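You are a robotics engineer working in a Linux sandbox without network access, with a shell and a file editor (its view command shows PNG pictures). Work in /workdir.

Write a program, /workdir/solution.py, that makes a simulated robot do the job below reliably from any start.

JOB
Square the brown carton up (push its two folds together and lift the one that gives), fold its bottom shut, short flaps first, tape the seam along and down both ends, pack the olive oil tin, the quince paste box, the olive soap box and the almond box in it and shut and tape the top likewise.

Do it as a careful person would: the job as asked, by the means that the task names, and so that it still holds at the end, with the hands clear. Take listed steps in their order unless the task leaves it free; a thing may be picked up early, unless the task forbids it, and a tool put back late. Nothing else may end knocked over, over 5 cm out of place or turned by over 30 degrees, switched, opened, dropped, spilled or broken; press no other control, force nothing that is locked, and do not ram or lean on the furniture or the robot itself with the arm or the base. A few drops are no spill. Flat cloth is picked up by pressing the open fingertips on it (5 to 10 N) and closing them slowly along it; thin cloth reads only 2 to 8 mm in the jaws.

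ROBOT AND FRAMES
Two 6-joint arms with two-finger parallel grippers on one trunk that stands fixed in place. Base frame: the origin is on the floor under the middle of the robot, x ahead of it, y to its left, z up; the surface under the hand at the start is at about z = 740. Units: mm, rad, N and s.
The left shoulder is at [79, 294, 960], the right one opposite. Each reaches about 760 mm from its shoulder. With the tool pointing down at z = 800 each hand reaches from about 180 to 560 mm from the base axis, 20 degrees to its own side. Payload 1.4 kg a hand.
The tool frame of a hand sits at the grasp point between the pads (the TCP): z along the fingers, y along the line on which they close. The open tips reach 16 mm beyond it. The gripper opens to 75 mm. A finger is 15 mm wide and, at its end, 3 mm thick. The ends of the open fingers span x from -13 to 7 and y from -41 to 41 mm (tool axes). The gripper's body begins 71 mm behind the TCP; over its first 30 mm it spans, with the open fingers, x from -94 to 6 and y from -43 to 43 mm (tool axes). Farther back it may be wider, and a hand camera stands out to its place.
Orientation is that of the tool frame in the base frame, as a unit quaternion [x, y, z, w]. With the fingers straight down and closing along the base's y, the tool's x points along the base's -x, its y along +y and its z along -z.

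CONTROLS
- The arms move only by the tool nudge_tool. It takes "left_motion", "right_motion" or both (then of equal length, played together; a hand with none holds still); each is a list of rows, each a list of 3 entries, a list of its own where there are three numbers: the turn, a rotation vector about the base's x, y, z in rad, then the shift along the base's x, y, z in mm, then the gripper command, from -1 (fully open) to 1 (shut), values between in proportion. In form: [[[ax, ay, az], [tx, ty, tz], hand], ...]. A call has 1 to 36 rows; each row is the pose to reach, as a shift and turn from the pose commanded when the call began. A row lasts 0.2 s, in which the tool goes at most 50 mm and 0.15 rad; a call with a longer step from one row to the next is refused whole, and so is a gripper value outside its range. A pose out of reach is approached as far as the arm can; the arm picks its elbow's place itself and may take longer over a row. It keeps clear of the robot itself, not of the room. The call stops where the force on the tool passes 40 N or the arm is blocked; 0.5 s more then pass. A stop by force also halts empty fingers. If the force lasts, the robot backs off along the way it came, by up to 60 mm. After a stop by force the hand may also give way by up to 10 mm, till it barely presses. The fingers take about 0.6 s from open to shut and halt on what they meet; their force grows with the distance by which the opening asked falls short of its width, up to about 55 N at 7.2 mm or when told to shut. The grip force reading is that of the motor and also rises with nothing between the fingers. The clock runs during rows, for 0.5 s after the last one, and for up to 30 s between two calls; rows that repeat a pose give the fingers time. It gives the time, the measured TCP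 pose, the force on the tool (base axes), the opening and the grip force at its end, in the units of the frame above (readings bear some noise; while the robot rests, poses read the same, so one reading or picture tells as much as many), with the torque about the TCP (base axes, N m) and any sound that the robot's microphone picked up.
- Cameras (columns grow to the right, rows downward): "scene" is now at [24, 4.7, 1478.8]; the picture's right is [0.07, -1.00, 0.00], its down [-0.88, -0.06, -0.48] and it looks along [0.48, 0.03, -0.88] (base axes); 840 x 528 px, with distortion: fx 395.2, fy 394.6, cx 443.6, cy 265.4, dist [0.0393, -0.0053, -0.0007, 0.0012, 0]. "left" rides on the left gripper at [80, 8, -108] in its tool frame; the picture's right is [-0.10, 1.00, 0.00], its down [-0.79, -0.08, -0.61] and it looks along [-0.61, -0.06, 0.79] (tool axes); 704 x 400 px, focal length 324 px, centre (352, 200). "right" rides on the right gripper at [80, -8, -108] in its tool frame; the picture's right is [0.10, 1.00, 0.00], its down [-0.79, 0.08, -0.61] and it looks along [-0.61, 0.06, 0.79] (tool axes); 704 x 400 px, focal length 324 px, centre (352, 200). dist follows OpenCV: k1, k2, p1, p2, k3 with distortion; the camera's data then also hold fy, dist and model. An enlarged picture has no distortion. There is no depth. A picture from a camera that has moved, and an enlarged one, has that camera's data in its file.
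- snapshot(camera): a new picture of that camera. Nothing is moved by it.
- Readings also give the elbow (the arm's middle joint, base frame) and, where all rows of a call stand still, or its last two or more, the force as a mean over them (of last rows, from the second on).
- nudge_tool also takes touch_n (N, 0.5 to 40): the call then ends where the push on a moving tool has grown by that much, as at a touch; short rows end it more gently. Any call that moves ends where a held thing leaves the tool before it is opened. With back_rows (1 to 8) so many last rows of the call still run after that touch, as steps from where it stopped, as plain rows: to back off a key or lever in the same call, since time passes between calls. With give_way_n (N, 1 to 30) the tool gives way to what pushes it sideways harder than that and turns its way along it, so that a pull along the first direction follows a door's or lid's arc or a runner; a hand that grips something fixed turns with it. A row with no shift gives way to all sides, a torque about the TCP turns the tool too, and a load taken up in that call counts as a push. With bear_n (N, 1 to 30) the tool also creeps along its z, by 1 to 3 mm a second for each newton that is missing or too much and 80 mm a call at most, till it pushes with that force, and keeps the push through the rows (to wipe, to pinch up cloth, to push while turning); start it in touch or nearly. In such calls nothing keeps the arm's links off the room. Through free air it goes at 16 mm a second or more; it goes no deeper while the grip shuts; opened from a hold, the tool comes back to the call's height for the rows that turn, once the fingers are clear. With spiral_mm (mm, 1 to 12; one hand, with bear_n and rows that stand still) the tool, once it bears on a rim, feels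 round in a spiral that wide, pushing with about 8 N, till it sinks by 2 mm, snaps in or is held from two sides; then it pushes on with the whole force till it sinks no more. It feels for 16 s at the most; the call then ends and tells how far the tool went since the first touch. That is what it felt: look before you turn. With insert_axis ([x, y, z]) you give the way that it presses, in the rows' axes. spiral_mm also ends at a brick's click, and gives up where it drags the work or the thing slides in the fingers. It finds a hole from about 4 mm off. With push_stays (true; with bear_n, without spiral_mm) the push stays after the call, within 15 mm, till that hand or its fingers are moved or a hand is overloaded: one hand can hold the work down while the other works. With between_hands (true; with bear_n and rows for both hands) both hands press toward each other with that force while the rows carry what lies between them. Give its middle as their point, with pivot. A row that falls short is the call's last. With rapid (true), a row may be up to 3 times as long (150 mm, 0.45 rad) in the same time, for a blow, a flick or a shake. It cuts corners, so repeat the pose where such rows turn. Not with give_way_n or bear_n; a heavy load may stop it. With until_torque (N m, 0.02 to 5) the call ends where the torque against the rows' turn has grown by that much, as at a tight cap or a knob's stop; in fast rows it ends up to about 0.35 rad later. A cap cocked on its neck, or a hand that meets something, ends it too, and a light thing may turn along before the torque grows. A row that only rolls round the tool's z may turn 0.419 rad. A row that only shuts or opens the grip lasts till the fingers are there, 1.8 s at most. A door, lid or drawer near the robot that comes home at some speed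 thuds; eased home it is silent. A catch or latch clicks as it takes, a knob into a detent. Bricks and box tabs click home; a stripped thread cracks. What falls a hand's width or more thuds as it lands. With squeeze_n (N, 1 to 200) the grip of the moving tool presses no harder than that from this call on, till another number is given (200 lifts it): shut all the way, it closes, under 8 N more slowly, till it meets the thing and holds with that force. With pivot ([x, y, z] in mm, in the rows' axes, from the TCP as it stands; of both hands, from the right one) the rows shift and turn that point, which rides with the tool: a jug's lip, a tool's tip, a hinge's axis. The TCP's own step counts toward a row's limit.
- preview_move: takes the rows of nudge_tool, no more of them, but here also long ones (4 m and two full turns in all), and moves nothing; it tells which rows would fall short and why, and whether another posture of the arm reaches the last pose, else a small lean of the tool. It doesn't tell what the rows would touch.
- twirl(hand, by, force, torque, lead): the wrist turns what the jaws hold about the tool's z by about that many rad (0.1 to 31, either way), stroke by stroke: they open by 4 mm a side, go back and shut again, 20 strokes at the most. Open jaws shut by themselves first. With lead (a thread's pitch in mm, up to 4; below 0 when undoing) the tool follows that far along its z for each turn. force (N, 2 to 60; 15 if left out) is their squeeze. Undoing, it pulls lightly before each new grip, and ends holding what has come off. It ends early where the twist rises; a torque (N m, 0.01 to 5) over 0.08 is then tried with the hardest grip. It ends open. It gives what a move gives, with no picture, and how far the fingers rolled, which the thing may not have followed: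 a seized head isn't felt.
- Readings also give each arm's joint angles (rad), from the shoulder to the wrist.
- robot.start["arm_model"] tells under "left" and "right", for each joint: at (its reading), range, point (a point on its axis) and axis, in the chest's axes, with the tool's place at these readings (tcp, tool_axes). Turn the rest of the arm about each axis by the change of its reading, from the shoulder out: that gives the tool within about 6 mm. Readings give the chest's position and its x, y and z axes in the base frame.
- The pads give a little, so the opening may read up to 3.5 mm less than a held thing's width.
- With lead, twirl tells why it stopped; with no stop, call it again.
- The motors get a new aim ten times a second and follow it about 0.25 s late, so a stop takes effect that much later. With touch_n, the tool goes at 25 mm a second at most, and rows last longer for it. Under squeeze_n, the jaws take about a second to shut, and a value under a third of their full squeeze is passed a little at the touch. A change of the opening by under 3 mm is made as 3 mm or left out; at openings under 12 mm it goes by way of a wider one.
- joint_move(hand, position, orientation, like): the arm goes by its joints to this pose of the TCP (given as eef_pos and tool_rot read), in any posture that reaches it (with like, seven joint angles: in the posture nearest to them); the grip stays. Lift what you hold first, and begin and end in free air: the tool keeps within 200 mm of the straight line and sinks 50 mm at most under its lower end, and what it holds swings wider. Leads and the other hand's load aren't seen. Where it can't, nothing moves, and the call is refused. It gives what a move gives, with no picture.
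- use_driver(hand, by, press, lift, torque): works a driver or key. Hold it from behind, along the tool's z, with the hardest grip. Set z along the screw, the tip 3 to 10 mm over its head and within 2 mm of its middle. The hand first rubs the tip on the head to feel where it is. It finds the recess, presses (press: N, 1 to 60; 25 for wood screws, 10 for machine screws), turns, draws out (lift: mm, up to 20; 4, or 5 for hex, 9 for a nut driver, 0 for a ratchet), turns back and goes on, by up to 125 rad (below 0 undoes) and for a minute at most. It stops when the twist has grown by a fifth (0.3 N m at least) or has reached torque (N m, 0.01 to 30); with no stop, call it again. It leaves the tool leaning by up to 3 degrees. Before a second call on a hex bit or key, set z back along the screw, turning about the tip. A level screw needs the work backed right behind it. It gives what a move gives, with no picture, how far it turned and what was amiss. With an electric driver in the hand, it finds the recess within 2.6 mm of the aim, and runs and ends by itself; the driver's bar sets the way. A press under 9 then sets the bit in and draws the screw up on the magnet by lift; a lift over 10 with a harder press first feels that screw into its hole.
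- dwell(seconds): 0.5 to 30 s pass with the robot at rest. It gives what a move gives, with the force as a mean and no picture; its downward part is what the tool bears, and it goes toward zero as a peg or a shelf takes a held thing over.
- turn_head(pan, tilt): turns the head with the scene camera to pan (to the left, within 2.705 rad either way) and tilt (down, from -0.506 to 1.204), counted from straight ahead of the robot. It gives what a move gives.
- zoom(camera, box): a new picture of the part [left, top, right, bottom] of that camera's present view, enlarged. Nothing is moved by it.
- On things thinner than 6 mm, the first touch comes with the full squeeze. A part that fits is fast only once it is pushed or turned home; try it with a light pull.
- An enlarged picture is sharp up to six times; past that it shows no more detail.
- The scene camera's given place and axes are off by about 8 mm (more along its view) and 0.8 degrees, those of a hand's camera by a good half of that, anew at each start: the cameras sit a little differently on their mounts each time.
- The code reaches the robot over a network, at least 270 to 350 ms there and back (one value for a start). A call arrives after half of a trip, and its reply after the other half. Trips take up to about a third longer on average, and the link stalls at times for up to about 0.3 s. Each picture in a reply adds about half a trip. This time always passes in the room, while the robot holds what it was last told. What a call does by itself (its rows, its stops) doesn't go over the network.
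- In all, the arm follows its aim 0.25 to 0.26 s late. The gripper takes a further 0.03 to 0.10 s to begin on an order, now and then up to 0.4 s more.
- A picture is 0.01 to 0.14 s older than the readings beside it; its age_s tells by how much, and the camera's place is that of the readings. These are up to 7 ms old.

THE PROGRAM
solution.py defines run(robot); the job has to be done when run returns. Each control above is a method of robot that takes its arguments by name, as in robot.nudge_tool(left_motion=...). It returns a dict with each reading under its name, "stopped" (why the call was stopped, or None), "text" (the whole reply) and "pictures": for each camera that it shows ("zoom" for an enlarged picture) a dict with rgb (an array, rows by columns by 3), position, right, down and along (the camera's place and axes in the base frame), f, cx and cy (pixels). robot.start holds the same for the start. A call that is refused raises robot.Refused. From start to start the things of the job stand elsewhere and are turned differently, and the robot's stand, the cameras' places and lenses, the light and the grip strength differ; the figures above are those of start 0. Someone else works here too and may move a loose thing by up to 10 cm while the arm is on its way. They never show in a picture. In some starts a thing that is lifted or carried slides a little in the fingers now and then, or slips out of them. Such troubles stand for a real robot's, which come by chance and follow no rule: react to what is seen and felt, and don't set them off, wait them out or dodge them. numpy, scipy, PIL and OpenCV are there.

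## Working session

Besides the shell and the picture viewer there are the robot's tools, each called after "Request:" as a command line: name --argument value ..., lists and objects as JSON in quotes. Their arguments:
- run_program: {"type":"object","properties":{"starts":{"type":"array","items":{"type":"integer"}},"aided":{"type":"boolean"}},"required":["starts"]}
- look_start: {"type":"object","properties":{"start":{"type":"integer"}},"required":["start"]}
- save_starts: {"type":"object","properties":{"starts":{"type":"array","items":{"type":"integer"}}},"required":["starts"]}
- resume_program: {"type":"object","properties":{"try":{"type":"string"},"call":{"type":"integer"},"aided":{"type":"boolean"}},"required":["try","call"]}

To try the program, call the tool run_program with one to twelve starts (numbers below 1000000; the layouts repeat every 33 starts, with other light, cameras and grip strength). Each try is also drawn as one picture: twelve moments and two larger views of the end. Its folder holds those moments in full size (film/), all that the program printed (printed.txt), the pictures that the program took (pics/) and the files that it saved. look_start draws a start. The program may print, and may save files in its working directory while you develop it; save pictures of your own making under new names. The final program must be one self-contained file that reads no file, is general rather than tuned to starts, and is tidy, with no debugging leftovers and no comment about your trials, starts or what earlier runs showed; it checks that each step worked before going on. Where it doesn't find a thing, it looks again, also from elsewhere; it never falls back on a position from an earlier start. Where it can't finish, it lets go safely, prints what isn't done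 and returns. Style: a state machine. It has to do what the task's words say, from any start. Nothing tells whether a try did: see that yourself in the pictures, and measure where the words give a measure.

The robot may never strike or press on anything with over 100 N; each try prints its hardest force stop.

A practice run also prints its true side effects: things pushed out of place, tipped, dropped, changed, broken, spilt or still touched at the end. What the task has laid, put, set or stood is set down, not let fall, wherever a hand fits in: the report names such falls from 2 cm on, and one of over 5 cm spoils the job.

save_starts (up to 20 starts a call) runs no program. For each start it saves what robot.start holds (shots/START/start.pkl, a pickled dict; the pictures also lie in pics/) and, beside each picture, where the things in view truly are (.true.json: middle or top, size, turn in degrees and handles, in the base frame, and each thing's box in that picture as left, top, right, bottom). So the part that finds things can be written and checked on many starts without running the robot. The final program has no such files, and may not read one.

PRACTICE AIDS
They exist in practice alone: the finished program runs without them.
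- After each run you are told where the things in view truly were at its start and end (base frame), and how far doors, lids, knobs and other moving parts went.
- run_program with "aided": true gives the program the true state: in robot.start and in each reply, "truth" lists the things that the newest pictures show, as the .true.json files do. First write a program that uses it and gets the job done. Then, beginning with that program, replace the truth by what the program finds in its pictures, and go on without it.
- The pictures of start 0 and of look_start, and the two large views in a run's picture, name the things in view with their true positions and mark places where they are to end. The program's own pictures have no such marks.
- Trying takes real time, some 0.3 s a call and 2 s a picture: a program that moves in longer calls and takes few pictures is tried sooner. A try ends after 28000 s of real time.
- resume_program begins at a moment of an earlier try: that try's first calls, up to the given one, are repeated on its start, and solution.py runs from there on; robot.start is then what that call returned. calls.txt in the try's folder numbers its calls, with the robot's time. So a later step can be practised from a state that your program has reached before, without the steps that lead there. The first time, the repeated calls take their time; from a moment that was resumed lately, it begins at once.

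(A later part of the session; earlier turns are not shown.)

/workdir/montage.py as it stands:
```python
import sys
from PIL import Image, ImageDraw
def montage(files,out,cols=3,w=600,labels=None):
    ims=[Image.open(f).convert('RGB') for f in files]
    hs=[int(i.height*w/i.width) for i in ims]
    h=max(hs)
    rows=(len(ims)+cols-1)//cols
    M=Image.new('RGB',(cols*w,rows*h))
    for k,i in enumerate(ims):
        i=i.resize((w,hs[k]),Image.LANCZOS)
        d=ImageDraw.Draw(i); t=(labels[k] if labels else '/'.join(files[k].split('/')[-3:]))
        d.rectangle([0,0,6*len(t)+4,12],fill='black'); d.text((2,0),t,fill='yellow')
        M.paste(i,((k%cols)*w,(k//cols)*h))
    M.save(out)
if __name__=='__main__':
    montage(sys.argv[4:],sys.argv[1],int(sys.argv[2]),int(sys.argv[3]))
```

```bash
cd /workdir; python3 -c "
import json
for i in [14,15,24]:
  for c in ['scene','right']:
    d=json.load(open(f'shots/{i}/pics/000_{c}.true.json'))
    for t in d['things']:
        if 'tape' in t['name']: print(i,c,t)
"
python3 montage.py m.png 3 620 $(for i in 13 14 15 16 17 18 19 20 23 24 29 32; do echo shots/$i/pics/000_scene.png; done)
cat > solution.py <<'E'
import numpy as np
def run(robot):
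    s=robot.start
    print(s['text'])
    # raise right arm and move aside
    r=robot.joint_move(hand='right',position=[200,-250,1050],orientation=[0,1,0,0])
    print(r['text'])
    r=robot.snapshot(camera='scene')
    print(r['text'])
    r=robot.turn_head(pan=-0.35,tilt=0.85)
    print(r['text'])
    r=robot.snapshot(camera='scene')
E
```

```text
14 scene {'name': 'green tape gun', 'centre': [424.0, -486.0, 769.0], 'size': [307.0, 125.0, 58.0], 'yaw': 10.0, 'tilt': 0, 'foot_top_z': [740.0, 798.0], 'handles': [[335.0, -519.0, 769.0]], 'box': [692, 253, 758, 331]}
14 right {'name': 'green tape gun', 'centre': [424.0, -486.0, 769.0], 'size': [307.0, 125.0, 58.0], 'yaw': 10.0, 'tilt': 0, 'foot_top_z': [740.0, 798.0], 'handles': [[335.0, -519.0, 769.0]], 'box': [0, 76, 87, 248]}
15 scene {'name': 'green tape gun', 'centre': [526.0, -522.0, 769.0], 'size': [307.0, 125.0, 58.0], 'yaw': 30.0, 'tilt': 0, 'foot_top_z': [740.0, 798.0], 'handles': [[453.0, -583.0, 769.0]], 'box': [674, 185, 808, 316]}
15 right {'name': 'green tape gun', 'centre': [526.0, -522.0, 769.0], 'size': [307.0, 125.0, 58.0], 'yaw': 30.0, 'tilt': 0, 'foot_top_z': [740.0, 798.0], 'handles': [[453.0, -583.0, 769.0]], 'box': [0, 130, 167, 307]}
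24 scene {'name': 'green tape gun', 'centre': [520.0, -512.0, 769.0], 'size': [307.0, 125.0, 58.0], 'yaw': 15.0, 'tilt': 0, 'foot_top_z': [740.0, 798.0], 'handles': [[434.0, -553.0, 769.0]], 'box': [559, 108, 613, 178]}
24 right {'name': 'green tape gun', 'centre': [520.0, -512.0, 769.0], 'size': [307.0, 125.0, 58.0], 'yaw': 15.0, 'tilt': 0, 'foot_top_z': [740.0, 798.0], 'handles': [[434.0, -553.0, 769.0]], 'box': [0, 143, 135, 306]}
```

View /workdir/m.png

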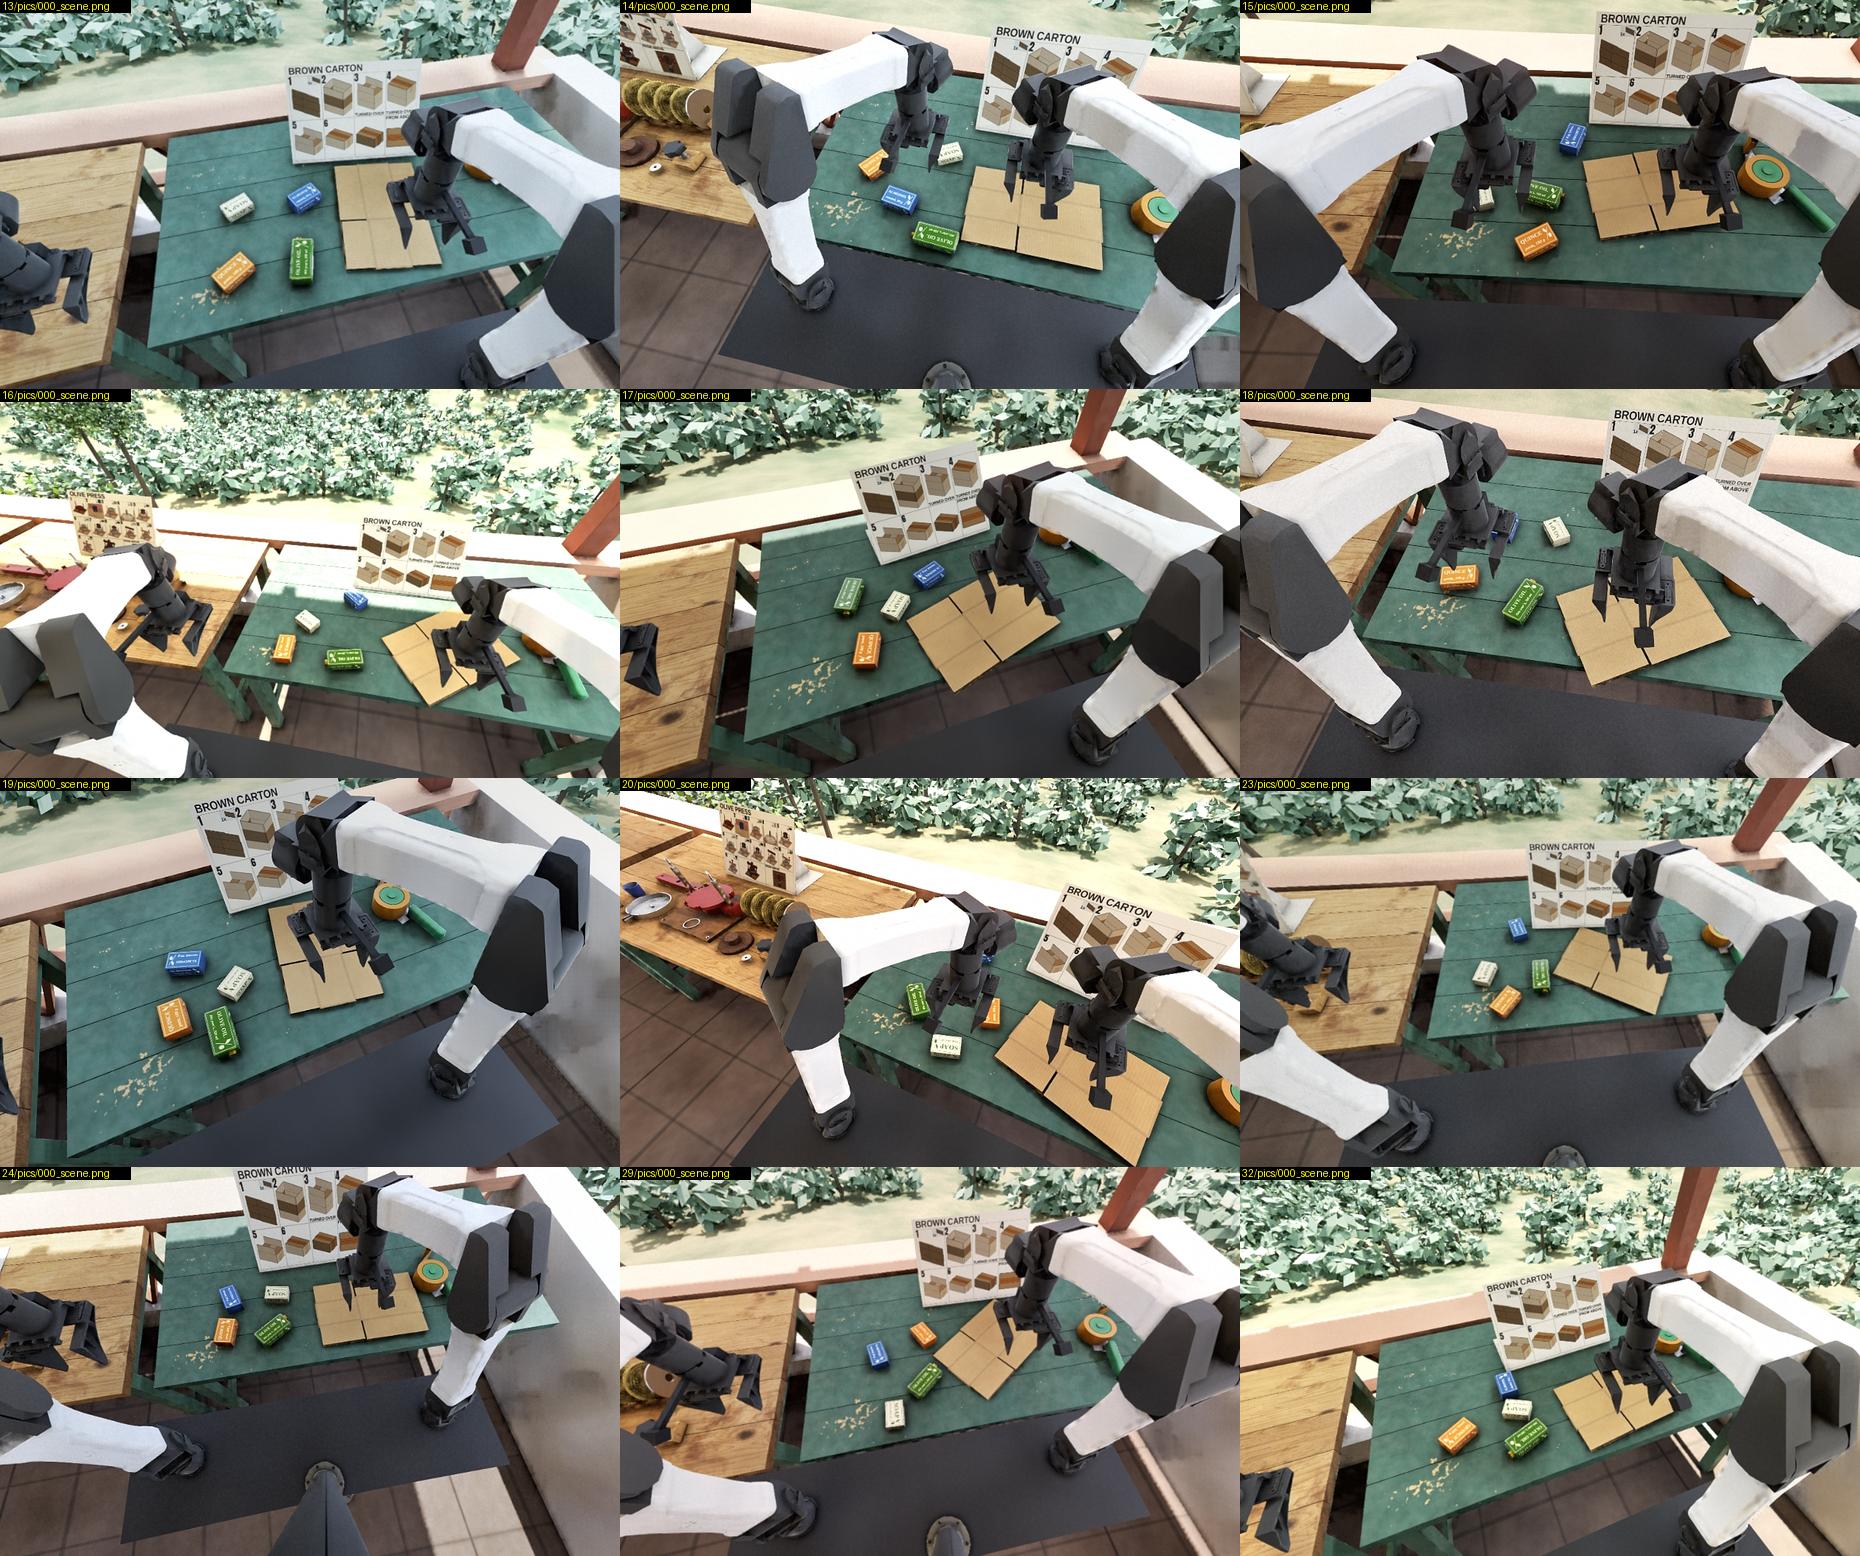

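```bash
cd /workdir; cat > solution.py <<'E'
import numpy as np, json, os
def proj(p,X):
    d=np.array(X,float)-np.array(p['position'])
    z=d@np.array(p['along'])
    return p['cx']+p['f']*(d@np.array(p['right']))/z, p['cy']+p['f']*(d@np.array(p['down']))/z
def zoomat(robot,cam,p,X,w):
    u,v=proj(p,X)
    h=w*0.63
    H,W=p['rgb'].shape[:2]
    u=min(max(u,w/2),W-w/2); v=min(max(v,h/2),H-h/2)
    return robot.zoom(camera=cam,box=[int(u-w/2),int(v-h/2),int(u+w/2),int(v+h/2)])
def run(robot):
    s=robot.start
    print(os.getcwd())
    r=robot.joint_move(hand='right',position=[150,-100,1050],orientation=[0,1,0,0])
    print(r['text'])
    r=robot.turn_head(pan=-0.35,tilt=0.85)
    print(r['text'])
    r=robot.snapshot(camera='scene')
    print(r['text'])
    print(r['truth'])
    p=r['pictures']['scene']
    zoomat(robot,'scene',p,[800,-250,880],220)
    zoomat(robot,'scene',p,[526,-522,769],200)
    zoomat(robot,'scene',p,[480,-240,745],260)
    r=robot.joint_move(hand='right',position=[520,-500,900],orientation=[0,1,0,0])
    print(r['text'])
    r=robot.snapshot(camera='right')
    print(r['truth'])
    robot.zoom(camera='right',box=[176,0,528,200])
    robot.zoom(camera='right',box=[176,100,528,300])
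E
```

```text
(no output)
```

Request:
run_program --starts '[15]' --aided true

```text
start 15: the program crashed; ended at 0 s after 1 calls; force stops 0; side effects: none; picture: runs/004_start15/film.png
truly, at the start (base frame, mm): brown carton middle [499.0, -145.0, 742.0], turned -78.0 degrees; olive oil tin middle [472.0, 95.0, 759.0], turned -105.0 degrees; brown carton inside top [456.0, -154.0, 818.0], turned -78.0 degrees; quince paste box middle [337.0, 92.0, 756.0], turned -58.0 degrees; olive soap box middle [465.0, 252.0, 755.0], turned 21.0 degrees; almond box middle [669.0, 17.0, 759.0], turned 164.0 degrees; brown carton front bottom flap middle [412.0, -163.0, 742.0], turned to 0.0 degrees (shut 90.0, open 0.0); brown carton left bottom flap middle [409.0, -128.0, 748.0], turned to 0.0 degrees (shut 90.0, open 0.0); brown carton back bottom flap middle [443.0, -310.0, 751.0], turned to 0.0 degrees (shut 90.0, open 0.0); brown carton left wall middle [492.0, -110.0, 748.0], turned to 2.0 degrees (shut 90.0, open 0.0); brown carton back wall middle [530.0, -291.0, 751.0], turned to 178.0 degrees (shut 90.0, open 0.0); brown carton left top flap middle [575.0, -93.0, 748.0], turned to 0.0 degrees (shut 90.0, open 0.0); brown carton front top flap middle [586.0, -126.0, 742.0], turned to 0.0 degrees (shut 90.0, open 0.0); brown carton back top flap middle [617.0, -273.0, 751.0], turned to 0.0 degrees (shut 90.0, open 0.0); green tape gun middle [526.0, -522.0, 769.0], turned 30.0 degrees
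truly, at the end (base frame, mm): brown carton middle [499.0, -145.0, 742.0], turned -78.0 degrees; olive oil tin middle [472.0, 95.0, 759.0], turned -105.0 degrees; brown carton inside top [456.0, -154.0, 818.0], turned -78.0 degrees; quince paste box middle [337.0, 92.0, 756.0], turned -58.0 degrees; olive soap box middle [465.0, 252.0, 755.0], turned 21.0 degrees; almond box middle [669.0, 17.0, 759.0], turned 164.0 degrees; brown carton front bottom flap middle [412.0, -163.0, 742.0], turned to 0.0 degrees (shut 90.0, open 0.0); brown carton left bottom flap middle [409.0, -128.0, 748.0], turned to 0.0 degrees (shut 90.0, open 0.0); brown carton back bottom flap middle [443.0, -310.0, 751.0], turned to 0.0 degrees (shut 90.0, open 0.0); brown carton left wall middle [492.0, -110.0, 748.0], turned to 2.0 degrees (shut 90.0, open 0.0); brown carton back wall middle [530.0, -291.0, 751.0], turned to 178.0 degrees (shut 90.0, open 0.0); brown carton left top flap middle [575.0, -93.0, 748.0], turned to 0.0 degrees (shut 90.0, open 0.0); brown carton front top flap middle [586.0, -126.0, 742.0], turned to 0.0 degrees (shut 90.0, open 0.0); brown carton back top flap middle [617.0, -273.0, 751.0], turned to 0.0 degrees (shut 90.0, open 0.0); green tape gun middle [526.0, -522.0, 769.0], turned 30.0 degrees
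truly, parts that move: brown carton front bottom flap turns from 90 (shut) to 0 (open) degrees: 0 at the start, 0 to 0 on the way, 0 at the end; brown carton left bottom flap turns from 90 (shut) to 0 (open) degrees: 0 at the start, 0 to 0 on the way, 0 at the end; brown carton back bottom flap turns from 90 (shut) to 0 (open) degrees: 0 at the start, 0 to 0 on the way, 0 at the end; brown carton left wall turns from 90 (shut) to 0 (open) degrees: 2 at the start, 2 to 2 on the way, 2 at the end; brown carton back wall turns from 90 (shut) to 0 (open) degrees: 178 at the start, 178 to 178 on the way, 178 at the end; brown carton left top flap turns from 90 (shut) to 0 (open) degrees: 0 at the start, 0 to 0 on the way, 0 at the end; brown carton front top flap turns from 90 (shut) to 0 (open) degrees: 0 at the start, 0 to 0 on the way, 0 at the end; brown carton back top flap turns from 90 (shut) to 0 (open) degrees: 0 at the start, 0 to 0 on the way, 0 at the end
/workdir/runs/004_start15
Traceback (most recent call last):
  File "solution.py", line 15, in run
    r=robot.joint_move(hand='right',position=[150,-100,1050],orientation=[0,1,0,0])
Refused: it found no way there; nothing moved
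```

```bash
cd /workdir; ls runs/*; cat runs/004_start15/calls.txt; python3 -c "
import pickle,numpy as np
np.set_printoptions(suppress=True,precision=4,linewidth=150)
for i in [0,1,4,15]:
    s=pickle.load(open(f'shots/{i}/start.pkl','rb'))
    for h in ['left','right']:
        m=s['arm_model'][h]
        print(i,h,s[h+'_eef_pos'],s[h+'_tool_rot'],m['at'])
"; python3 -c "import scipy,cv2,numpy;print(scipy.__version__,cv2.__version__,numpy.__version__)"; python3 -c "import matplotlib; print(matplotlib.__version__)"; python3 -c "import mujoco"; which gcc g++ cc
```

```text
film
film.png
pics
printed.txt
solution.py
0 left [336.4, 203.1, 976.3] [-0.001, 1.0, -0.003, -0.004] [0.2899, 0.2447, 0.0, 1.56521, 1.33884, 1.56347, 0.29095]
0 right [263.6, -67.5, 997.9] [-0.001, 1.0, 0.003, -0.001] [0.75119, 0.25953, 0.0, 1.46032, 1.41878, 1.56469, 0.74875]
1 left [285.3, 430.9, 1008.9] [-0.001, 1.0, 0.007, 0.0] [-0.44541, 0.10315, 0.0, 1.60274, 1.4303, 1.58354, -0.44366]
1 right [316.4, -235.8, 989.3] [0.0, 1.0, 0.005, 0.003] [0.20612, 0.12689, 0.0, 1.65213, 1.35595, 1.56207, 0.20665]
4 left [308.5, 375.2, 950.2] [-0.002, 1.0, 0.005, -0.004] [-0.24627, 0.12514, 0.0, 1.81218, 1.20916, 1.58197, -0.2433]
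4 right [260.7, -294.9, 951.3] [-0.001, 1.0, 0.004, -0.001] [0.01606, -0.09599, 0.0, 2.03104, 1.20742, 1.56347, 0.01449]
15 left [302.8, 141.8, 991.9] [0.002, 1.0, 0.003, 0.003] [0.50772, 0.21101, 0.0, 1.54322, 1.38562, 1.5769, 0.50405]
15 right [332.2, -212.6, 952.5] [0.0, 1.0, 0.004, 0.001] [0.26581, 0.21415, 0.0, 1.69663, 1.22679, 1.56329, 0.26616]
1.16.1 4.12.0 2.3.5cat: runs/004_start15/calls.txt: No such file or directory
Traceback (most recent call last):
  File "<string>", line 1, in <module>
    import matplotlib; print(matplotlib.__version__)
    ^^^^^^^^^^^^^^^^^
ModuleNotFoundError: No module named 'matplotlib'
which: no gcc in (/usr/local/sbin:/usr/local/bin:/usr/sbin:/usr/bin:/sbin:/bin)
which: no g++ in (/usr/local/sbin:/usr/local/bin:/usr/sbin:/usr/bin:/sbin:/bin)
which: no cc in (/usr/local/sbin:/usr/local/bin:/usr/sbin:/usr/bin:/sbin:/bin)
```

```bash
cd /workdir; python3 -c "import mujoco; print(mujoco.__version__)"; python3 - <<'E'
import pickle,numpy as np
from scipy.spatial.transform import Rotation as Ro
np.set_printoptions(suppress=True,precision=3,linewidth=150)
def fk(m,q):
    R=np.eye(3);t=np.zeros(3);pts=[];axs=[]
    for p,a,q0,qi in zip(m['point'],m['axis'],m['at'],q):
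        p=np.array(p);a=np.array(a)
        pts.append(R@p+t);axs.append(R@a)
        Ri=Ro.from_rotvec(a*(qi-q0)).as_matrix()
        t=R@(p-Ri@p)+t;R=R@Ri
    return R@np.array(m['tcp'])+t,R@np.array(m['tool_axes']).T,pts,axs
for i in [0,15]:
    s=pickle.load(open(f'shots/{i}/start.pkl','rb'))
    for h in ['left','right']:
        m=s['arm_model'][h]
        p,R,pts,axs=fk(m,[0,0,0,np.pi/2,np.pi/2,np.pi/2,0])
        print(h,p,R.T);
        for a,b in zip(pts,axs):print('  ',a,b)
E
```

```text
3.10.0
left [281.024 299.917  83.672] [[-1.  0. -0.]
 [ 0.  1. -0.]
 [ 0. -0. -1.]]
   [ 60.  300.  -40.9] [ 0.  0. -1.]
   [ 80.028 300.026  -0.   ] [0. 1. 0.]
   [ 80.028 300.026  -0.   ] [0. 0. 0.]
   [ 79.956 299.986 263.946] [0. 1. 0.]
   [324.933 299.987 323.977] [0. 1. 0.]
   [364.504 299.945 250.058] [ 1. -0.  0.]
   [324.949 300.017 214.674] [-0.  0.  1.]
right [ 281.051 -299.942   83.691] [[-1.  0. -0.]
 [ 0.  1.  0.]
 [ 0.  0. -1.]]
   [  60.  -300.   -40.9] [0. 0. 1.]
   [  80.021 -299.952    0.   ] [0. 1. 0.]
   [  80.021 -299.952    0.   ] [0. 0. 0.]
   [  79.972 -299.968  264.03 ] [ 0.  1. -0.]
   [ 325.025 -299.931  323.986] [ 0.  1. -0.]
   [ 364.57  -299.985  249.968] [-1.  0. -0.]
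   [ 324.979 -299.995  214.685] [ 0.  0. -1.]
left [280.961 299.964  83.657] [[-1. -0.  0.]
 [-0.  1.  0.]
 [-0.  0. -1.]]
   [ 60.  300.  -40.9] [ 0.  0. -1.]
   [ 80.008 300.032   0.   ] [-0.  1.  0.]
   [ 80.008 300.032   0.   ] [0. 0. 0.]
   [ 80.01  300.003 263.955] [-0.  1. -0.]
   [325.069 299.964 323.962] [-0.  1. -0.]
   [364.51  300.008 249.993] [ 1.  0. -0.]
   [324.956 300.021 214.661] [ 0. -0.  1.]
right [ 281.006 -300.006   83.654] [[-1.  0.  0.]
 [ 0.  1.  0.]
 [-0.  0. -1.]]
   [  60.  -300.   -40.9] [0. 0. 1.]
   [  80.014 -299.956   -0.   ] [-0.  1.  0.]
   [  80.014 -299.956   -0.   ] [0. 0. 0.]
   [  79.965 -299.984  264.021] [-0.  1. -0.]
   [ 325.03  -299.926  323.977] [-0.  1. -0.]
   [ 364.517 -299.978  250.017] [-1. -0.  0.]
   [ 325.055 -300.007  214.675] [-0.  0. -1.]
```

```bash
cd /workdir; mkdir -p dev; cat > dev/kin.py <<'E'
import numpy as np
from scipy.spatial.transform import Rotation as Ro
SIDE={'left':1.0,'right':-1.0}
LO=np.array([-2.583,-1.536,0.035,-1.536,0.035,-2.059]); HI=np.array([3.019,2.059,3.054,1.536,3.107,2.059])
L1=264.0; L2=np.hypot(245,60); BEND=np.arctan2(60,245); L3=74.0
def Rz(a): c,s=np.cos(a),np.sin(a); return np.array([[c,-s,0],[s,c,0],[0,0,1.]])
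def Ry(a): c,s=np.cos(a),np.sin(a); return np.array([[c,0,s],[0,1.,0],[-s,0,c]])
def Rx(a): c,s=np.cos(a),np.sin(a); return np.array([[1.,0,0],[0,c,-s],[0,s,c]])
def fk(hand,q):
    """q: six joints. returns tcp,R,points (shoulder, elbow, wrist pitch, wrist centre)"""
    sg=-SIDE[hand]
    A=Rz(sg*q[0]); S=np.array([60,300*SIDE[hand],960.])+A@[20,0,0]
    E=S+A@Ry(q[1])@[0,0,L1]
    W4=E+A@Ry(q[1]+q[2]-BEND)@[0,0,L2]
    B=A@Ry(q[1]+q[2]+q[3])
    W=W4+B@[0,0,L3]
    R=B@Rx(sg*(q[4]-np.pi/2))@Rz(sg*q[5])
    return W+R@[44,0,166.3],R,[S,E,W4,W]
def ik(hand,p,R):
    """returns q, margin (rad; <0 out of range)"""
    sg=-SIDE[hand]
    W=np.asarray(p,float)-R@[44,0,166.3]
    d=W-[60,300*SIDE[hand],960.]
    psi=np.arctan2(d[1],d[0])
    M=Rz(-psi)@R
    z=M[:,2]
    phi=np.arctan2(z[0],z[2])
    if phi<-1.0: phi+=2*np.pi
    yaw=-np.arcsin(np.clip(z[1],-1,1))
    N=Rx(-yaw)@Ry(-phi)@M
    roll=np.arctan2(N[1,0],N[0,0])
    r=np.hypot(d[0],d[1])-20-L3*np.sin(phi); h=d[2]-L3*np.cos(phi)
    D=np.hypot(r,h)
    c=(D*D-L1*L1-L2*L2)/(2*L1*L2)
    if c>1: return None,-(D-L1-L2)/100-0.01
    g=np.arccos(max(c,-1))
    q2=np.arctan2(r,h)-np.arctan2(L2*np.sin(g),L1+L2*np.cos(g))
    q3=g+BEND
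    q=np.array([sg*psi,q2,q3,phi-q2-q3,sg*yaw+np.pi/2,sg*roll])
    return q,min(np.min(q-LO),np.min(HI-q),g)
def frame(z,y=None,x=None):
    z=np.array(z,float);z/=np.linalg.norm(z)
    if y is not None:
        y=np.array(y,float);y=y-z*(y@z);y/=np.linalg.norm(y);x=np.cross(y,z)
    else:
        x=np.array(x,float);x=x-z*(x@z);x/=np.linalg.norm(x);y=np.cross(z,x)
    return np.array([x,y,z]).T
DOWN=frame([0,0,-1],[0,1,0])
if __name__=='__main__':
    import pickle
    np.set_printoptions(suppress=True,precision=3,linewidth=150)
    for i in [0,1,15]:
        s=pickle.load(open(f'shots/{i}/start.pkl','rb'))
        for h in ['left','right']:
            m=s['arm_model'][h]
            q=np.delete(m['at'],2)
            p,R,_=fk(h,q)
            print(p-np.array(m['tcp'])-[0,0,960],np.abs(R.T-m['tool_axes']).max(),ik(h,p,R)[0]-q)
            # random check against product of exponentials
            q=LO+(HI-LO)*np.random.rand(6)
            Rr=np.eye(3);t=np.zeros(3)
            for pp,a,q0,qi in zip(m['point'],m['axis'],m['at'],np.insert(q,2,0)):
                Ri=Ro.from_rotvec(np.array(a)*(qi-q0)).as_matrix(); t=Rr@(pp-Ri@pp)+t;Rr=Rr@Ri
            p,R,_=fk(h,q)
            print('  ',p-(Rr@m['tcp']+t)-[0,0,960],np.abs(R-Rr@np.array(m['tool_axes']).T).max())
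    print(ik('right',[150,-100,1050],DOWN))
E
python3 dev/kin.py
```

```text
[-0.025  0.073  0.007] 0.00012534645789755942 [ 0.  0. -0. -0.  0.  0.]
   [-0.032  0.01   0.03 ] 0.00018485643596663492
[-0.047 -0.048  0.002] 0.00011505565554234629 [ 0. -0.  0. -0.  0.  0.]
   [ 0.024 -0.085  0.145] 8.412026475945744e-05
[ 0.013 -0.006 -0.004] 8.850639312295576e-05 [ 0. -0. -0.  0.  0.  0.]
   [0.006 0.025 0.034] 0.00014258551366780337
[-0.086 -0.002 -0.06 ] 0.00020872501734466292 [ 0. -0.  0. -0.  0.  0.]
   [-0.264  0.087 -0.057] 0.00018293249005379986
[ 0.023 -0.     0.055] 0.00015456373756339917 [-0.  0. -0.  0.  0.  0.]
   [ 0.013  0.015 -0.085] 0.00014144746041921952
[ 0.006 -0.003  0.057] 0.00010943305533126857 [ 0.  0. -0.  0.  0.  0.]
   [-0.044 -0.066 -0.037] 0.00018331241323758796
(array([ 0.98 , -0.085,  1.626,  1.6  ,  1.571,  0.98 ]), np.float64(-0.06449821851080029))
```

```bash
cd /workdir; cat > dev/head.py <<'E'
import json, os, time
def proj(p,X):
    d=np.array(X,float)-np.array(p['position'])
    z=d@np.array(p['along'])
    return p['cx']+p['f']*(d@np.array(p['right']))/z, p['cy']+p['f']*(d@np.array(p['down']))/z
def zoomat(robot,cam,p,X,w):
    u,v=proj(p,X)
    H,W=p['rgb'].shape[:2]
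    h=w*H/W
    u=min(max(u,w/2),W-w/2); v=min(max(v,h/2),H-h/2)
    return robot.zoom(camera=cam,box=[int(u-w/2),int(v-h/2),int(u+w/2),int(v+h/2)])
def quat(R): return [float(v) for v in Ro.from_matrix(R).as_quat()]
def jm(robot,hand,p,R):
    print('jm',hand,p,ik(hand,p,R))
    return robot.joint_move(hand=hand,position=[float(v) for v in p],orientation=quat(R))
E
cat > dev/e1.py <<'E'
def run(robot):
    s=robot.start
    r=jm(robot,'right',[180,-100,980],Rz(0.9)@DOWN)
    print(r['text'])
    r=robot.turn_head(pan=-0.35,tilt=0.85)
    print(r['text'])
    r=robot.snapshot(camera='scene')
    print(r['text'])
    p=r['pictures']['scene']
    zoomat(robot,'scene',p,[800,-300,860],240)
    zoomat(robot,'scene',p,[526,-522,769],200)
    zoomat(robot,'scene',p,[480,-240,745],260)
    r=jm(robot,'right',[520,-500,900],Rz(-0.4)@DOWN)
    print(r['text'])
    r=robot.snapshot(camera='right')
    print(r['truth'])
    robot.zoom(camera='right',box=[176,0,528,200])
    robot.zoom(camera='right',box=[176,100,528,300])
E
cat > mk.sh <<'E'
#!/bin/bash
# usage: mk.sh parts...   builds solution.py for experiments
cd /workdir
( sed '/^if __name__/,$d' dev/kin.py; for f in "$@"; do cat dev/$f.py; done ) > solution.py
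python3 -m py_compile solution.py
E
chmod +x mk.sh; ./mk.sh head e1
```

```text
(no output)
```

Request:
run_program --starts '[15]' --aided true

```text
start 15: the program crashed; ended at 6 s after 7 calls; force stops 0; side effects: none; picture: runs/005_start15/film.png
truly, at the start (base frame, mm): brown carton middle [499.0, -145.0, 742.0], turned -78.0 degrees; olive oil tin middle [472.0, 95.0, 759.0], turned -105.0 degrees; brown carton inside top [456.0, -154.0, 818.0], turned -78.0 degrees; quince paste box middle [337.0, 92.0, 756.0], turned -58.0 degrees; olive soap box middle [465.0, 252.0, 755.0], turned 21.0 degrees; almond box middle [669.0, 17.0, 759.0], turned 164.0 degrees; brown carton front bottom flap middle [412.0, -163.0, 742.0], turned to 0.0 degrees (shut 90.0, open 0.0); brown carton left bottom flap middle [409.0, -128.0, 748.0], turned to 0.0 degrees (shut 90.0, open 0.0); brown carton back bottom flap middle [443.0, -310.0, 751.0], turned to 0.0 degrees (shut 90.0, open 0.0); brown carton left wall middle [492.0, -110.0, 748.0], turned to 2.0 degrees (shut 90.0, open 0.0); brown carton back wall middle [530.0, -291.0, 751.0], turned to 178.0 degrees (shut 90.0, open 0.0); brown carton left top flap middle [575.0, -93.0, 748.0], turned to 0.0 degrees (shut 90.0, open 0.0); brown carton front top flap middle [586.0, -126.0, 742.0], turned to 0.0 degrees (shut 90.0, open 0.0); brown carton back top flap middle [617.0, -273.0, 751.0], turned to 0.0 degrees (shut 90.0, open 0.0); green tape gun middle [526.0, -522.0, 769.0], turned 30.0 degrees
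truly, at the end (base frame, mm): brown carton middle [499.0, -145.0, 742.0], turned -78.0 degrees; olive oil tin middle [472.0, 95.0, 759.0], turned -105.0 degrees; brown carton inside top [456.0, -154.0, 818.0], turned -78.0 degrees; quince paste box middle [337.0, 92.0, 756.0], turned -58.0 degrees; olive soap box middle [465.0, 252.0, 755.0], turned 21.0 degrees; almond box middle [669.0, 17.0, 759.0], turned 164.0 degrees; brown carton left bottom flap middle [409.0, -128.0, 748.0], turned to 0.0 degrees (shut 90.0, open 0.0); brown carton front bottom flap middle [412.0, -163.0, 742.0], turned to 0.0 degrees (shut 90.0, open 0.0); brown carton left wall middle [492.0, -110.0, 748.0], turned to 2.0 degrees (shut 90.0, open 0.0); brown carton back bottom flap middle [443.0, -310.0, 751.0], turned to 0.0 degrees (shut 90.0, open 0.0); brown carton right bottom flap middle [454.0, -343.0, 744.0], turned to -0.0 degrees (shut 90.0, open 0.0); brown carton left top flap middle [575.0, -93.0, 748.0], turned to 0.0 degrees (shut 90.0, open 0.0)
truly, parts that move: brown carton front bottom flap turns from 90 (shut) to 0 (open) degrees: 0 at the start, 0 to 0 on the way, 0 at the end; brown carton left bottom flap turns from 90 (shut) to 0 (open) degrees: 0 at the start, 0 to 0 on the way, 0 at the end; brown carton back bottom flap turns from 90 (shut) to 0 (open) degrees: 0 at the start, 0 to 0 on the way, 0 at the end; brown carton left wall turns from 90 (shut) to 0 (open) degrees: 2 at the start, 2 to 2 on the way, 2 at the end; brown carton back wall turns from 90 (shut) to 0 (open) degrees: 178 at the start, 178 to 178 on the way, 178 at the end; brown carton left top flap turns from 90 (shut) to 0 (open) degrees: 0 at the start, 0 to 0 on the way, 0 at the end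; brown carton front top flap turns from 90 (shut) to 0 (open) degrees: 0 at the start, 0 to 0 on the way, 0 at the end; brown carton back top flap turns from 90 (shut) to 0 (open) degrees: 0 at the start, 0 to 0 on the way, 0 at the end
jm right [180, -100, 980] (array([1.00971861, 0.01784297, 1.80762684, 1.31612284, 1.57079633,
       0.10971861]), np.float64(0.21987715801633367))
t: 1.4
left_eef_pos: [302.8, 141.9, 991.9]
left_tool_rot: [0.002, 1.0, 0.003, 0.003]
left_contact_force: [0.7, 0.8, 0.5]
left_torque: [0.01, -0.01, 0.05]
left_grip_width: 75.0
left_grip_force: 0.1
left_joint angles: [0.508, 0.211, 0.0, 1.543, 1.386, 1.578, 0.504]
left_elbow: [125.9, 262.9, 1218.0]
right_eef_pos: [180.9, -97.2, 978.7]
right_tool_rot: [-0.43, 0.903, 0.001, 0.0]
right_contact_force: [0.2, -0.1, -0.2]
right_torque: [0.07, -0.02, -0.02]
right_grip_width: 75.0
right_grip_force: 0.1
right_joint angles: [1.009, 0.026, 0.0, 1.803, 1.311, 1.569, 0.12]
right_elbow: [74.1, -276.9, 1224.0]
chest position: [-0.1, 0.1, 959.9]
chest axes: [[1.0, 0.0, 0.0], [0.0, 1.0, 0.0], [0.0, 0.0, 1.0]]
head pan, tilt: [0.058, 1.021]
t: 3.1
left_eef_pos: [302.9, 141.9, 991.9]
left_tool_rot: [0.002, 1.0, 0.003, 0.003]
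left_contact_force: [0.5, -0.3, -0.3]
left_torque: [-0.03, 0.02, -0.02]
left_grip_width: 75.0
left_grip_force: 0.0
left_joint angles: [0.508, 0.211, 0.0, 1.543, 1.386, 1.578, 0.504]
left_elbow: [125.9, 262.9, 1218.0]
right_eef_pos: [181.0, -97.7, 978.9]
right_tool_rot: [-0.432, 0.902, 0.002, -0.001]
right_contact_force: [1.0, 1.5, -0.5]
right_torque: [-0.01, -0.02, 0.01]
right_grip_width: 75.0
right_grip_force: 0.0
right_joint angles: [1.009, 0.026, 0.0, 1.803, 1.312, 1.567, 0.115]
right_elbow: [74.1, -276.9, 1224.0]
chest position: [-0.1, 0.1, 959.9]
chest axes: [[1.0, 0.0, 0.0], [0.0, 1.0, 0.0], [0.0, 0.0, 1.0]]
head pan, tilt: [-0.353, 0.85]
taken
jm right [520, -500, 900] (None, np.float64(-0.40420530974460067))
Traceback (most recent call last):
  File "solution.py", line 76, in run
    r=jm(robot,'right',[520,-500,900],Rz(-0.4)@DOWN)
  File "solution.py", line 63, in jm
    return robot.joint_move(hand=hand,position=[float(v) for v in p],orientation=quat(R))
           ~~~~~~~~~~~~~~~~^^^^^^^^^^^^^^^^^^^^^^^^^^^^^^^^^^^^^^^^^^^^^^^^^^^^^^^^^^^^^^
Refused: it found no way there; nothing moved
```

```bash
cd /workdir; ls runs/005_start15/pics; cat runs/005_start15/calls.txt
```

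```text
000_left.json
000_left.png
000_right.json
000_right.png
000_scene.json
000_scene.png
003_scene.json
003_scene.png
004_zoom.json
004_zoom.png
005_zoom.json
005_zoom.png
006_zoom.json
006_zoom.png
1 1.4 s joint_move
2 3.1 s turn_head
3 3.5 s snapshot
4 4.1 s zoom
5 4.7 s zoom
6 5.2 s zoom
```

View /workdir/runs/005_start15/pics/004_zoom.png

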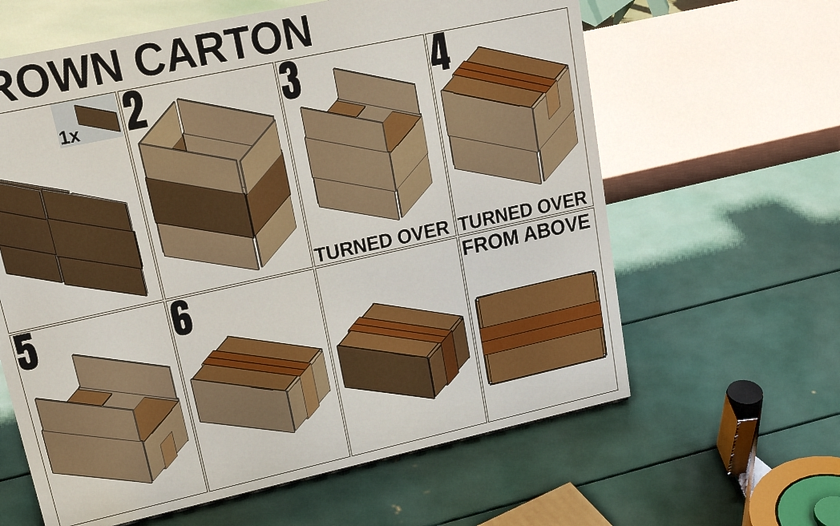

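View /workdir/runs/005_start15/pics/005_zoom.png

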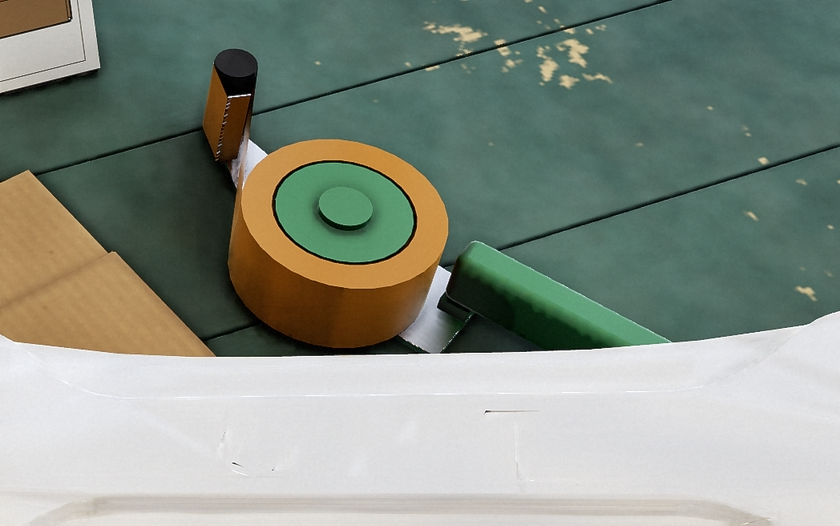

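View /workdir/runs/005_start15/pics/006_zoom.png

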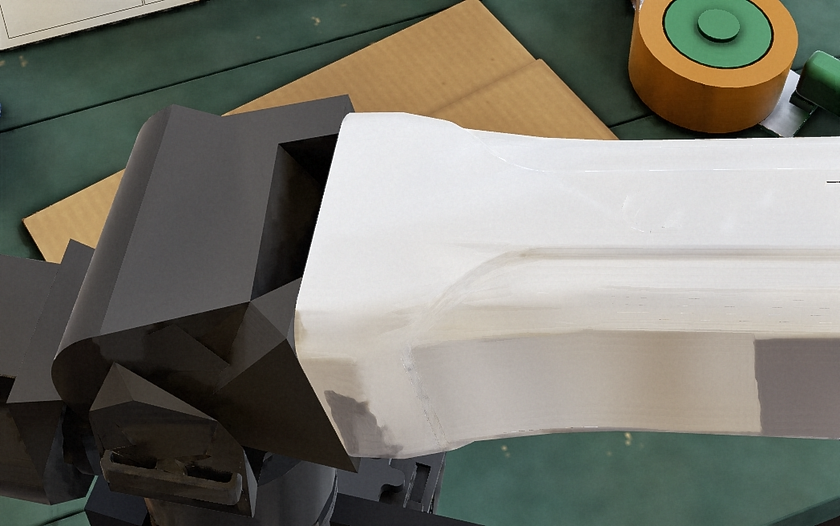

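View /workdir/runs/005_start15/film.png

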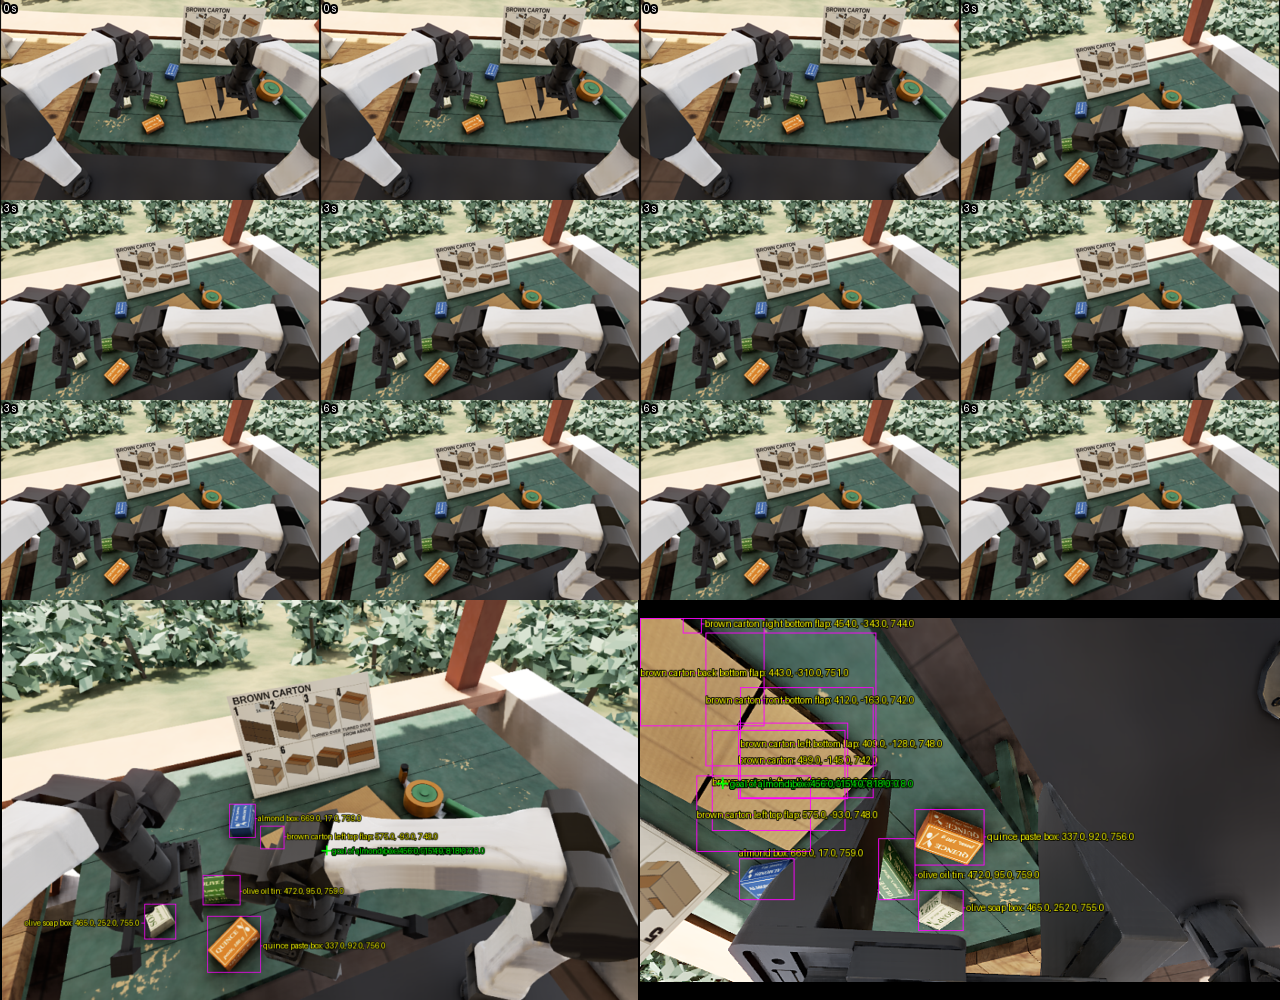

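```bash
cd /workdir; cat >> dev/head.py <<'E'
def camrot(hand):
    s=SIDE[hand]
    a=np.array([-0.61,-0.06*s,0.79]);a/=np.linalg.norm(a)
    r=np.array([-0.10*s,1.0,0.0]);r-=a*(r@a);r/=np.linalg.norm(r)
    return np.array([r,np.cross(a,r),a]).T, np.array([80,8*s,-108.])
def viewpose(hand,eye,target,zmin=830):
    """tool pose with the camera at eye looking at target (target in upper part of the picture)"""
    C,t=camrot(hand)
    eye=np.array(eye,float);a=np.array(target,float)-eye;a/=np.linalg.norm(a)
    best=None
    for roll in np.arange(0,6.28,0.1):
      for off in [0.15,0.3]:
        F=frame(a,x=[0.3,0.2,0.9])@Rz(roll)@Rx(-off)
        R=F@C.T;p=eye-R@t
        q,m=ik(hand,p,R)
        if q is None: continue
        pts=[p+R@v for v in ([0,41,16],[0,-41,16],[-94,43,-71],[-94,-43,-71],[100,0,-110],[-80,0,-200])]
        if min(v[2] for v in pts)<zmin: continue
        if best is None or m>best[0]: best=(m,p,R)
    return best
E
cat > dev/e1.py <<'E'
def run(robot):
    s=robot.start
    r=jm(robot,'right',[400,-400,950],Rz(-0.3)@DOWN)
    head=np.array([635,-465,769.]);mid=np.array([545,-500,769.]);hd=np.array([453,-583,769.])
    for eye,tg in [([560,-490,1020],mid),([635,-465,980],head),([560,-330,900],head),([520,-470,930],head),([600,-600,920],head),([450,-560,1000],hd),([380,-450,900],hd),([690,-360,930],head)]:
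        b=viewpose('right',eye,tg,815)
        print(eye,b)
        if b is None or b[0]<0.03: continue
        try:
            r=jm(robot,'right',b[1]+[0,0,0],b[2])
        except robot.Refused as e:
            print(e);continue
        r=robot.snapshot(camera='right')
        p=r['pictures']['right']
        zoomat(robot,'right',p,tg,280)
E
./mk.sh head e1; python3 - <<'E'
exec(open('/workdir/solution.py').read())
head=np.array([635,-465,769.]);mid=np.array([545,-500,769.]);hd=np.array([453,-583,769.])
for eye,tg in [([560,-490,1020],mid),([635,-465,980],head),([560,-330,900],head),([520,-470,930],head),([600,-600,920],head),([450,-560,1000],hd),([380,-450,900],hd),([690,-360,930],head)]:
    b=viewpose('right',eye,tg,815)
    print(eye,b and (b[0],b[1],b[2][:,2]))
E
```

```text
[560, -490, 1020] (np.float64(0.30789989490422354), array([ 549.63627007, -478.01615097,  886.29517412]), array([ 0.01072992, -0.51843742, -0.85504825]))
[635, -465, 980] (np.float64(0.14386202770243983), array([ 629.22097458, -448.51974366,  846.497176  ]), array([ 0.15721943, -0.46203744, -0.87281353]))
[560, -330, 900] (np.float64(0.8747170579534793), array([ 606.36178452, -442.59596482,  842.54798836]), array([ 0.36328419, -0.37425023, -0.85320652]))
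[520, -470, 930] None
[600, -600, 920] (np.float64(-0.07039372877655792), array([ 606.44851857, -488.10610414,  845.39321292]), array([ 0.30498218,  0.35964507, -0.88183972]))
[450, -560, 1000] (np.float64(0.5705468786935382), array([ 457.0858501 , -556.68001157,  865.58732052]), array([-0.14283686, -0.54746535, -0.82454795]))
[380, -450, 900] (np.float64(1.2097235054422346), array([ 429.14073637, -561.36596783,  842.46036811]), array([ 0.32368209, -0.37903228, -0.86692816]))
[690, -360, 930] None
```

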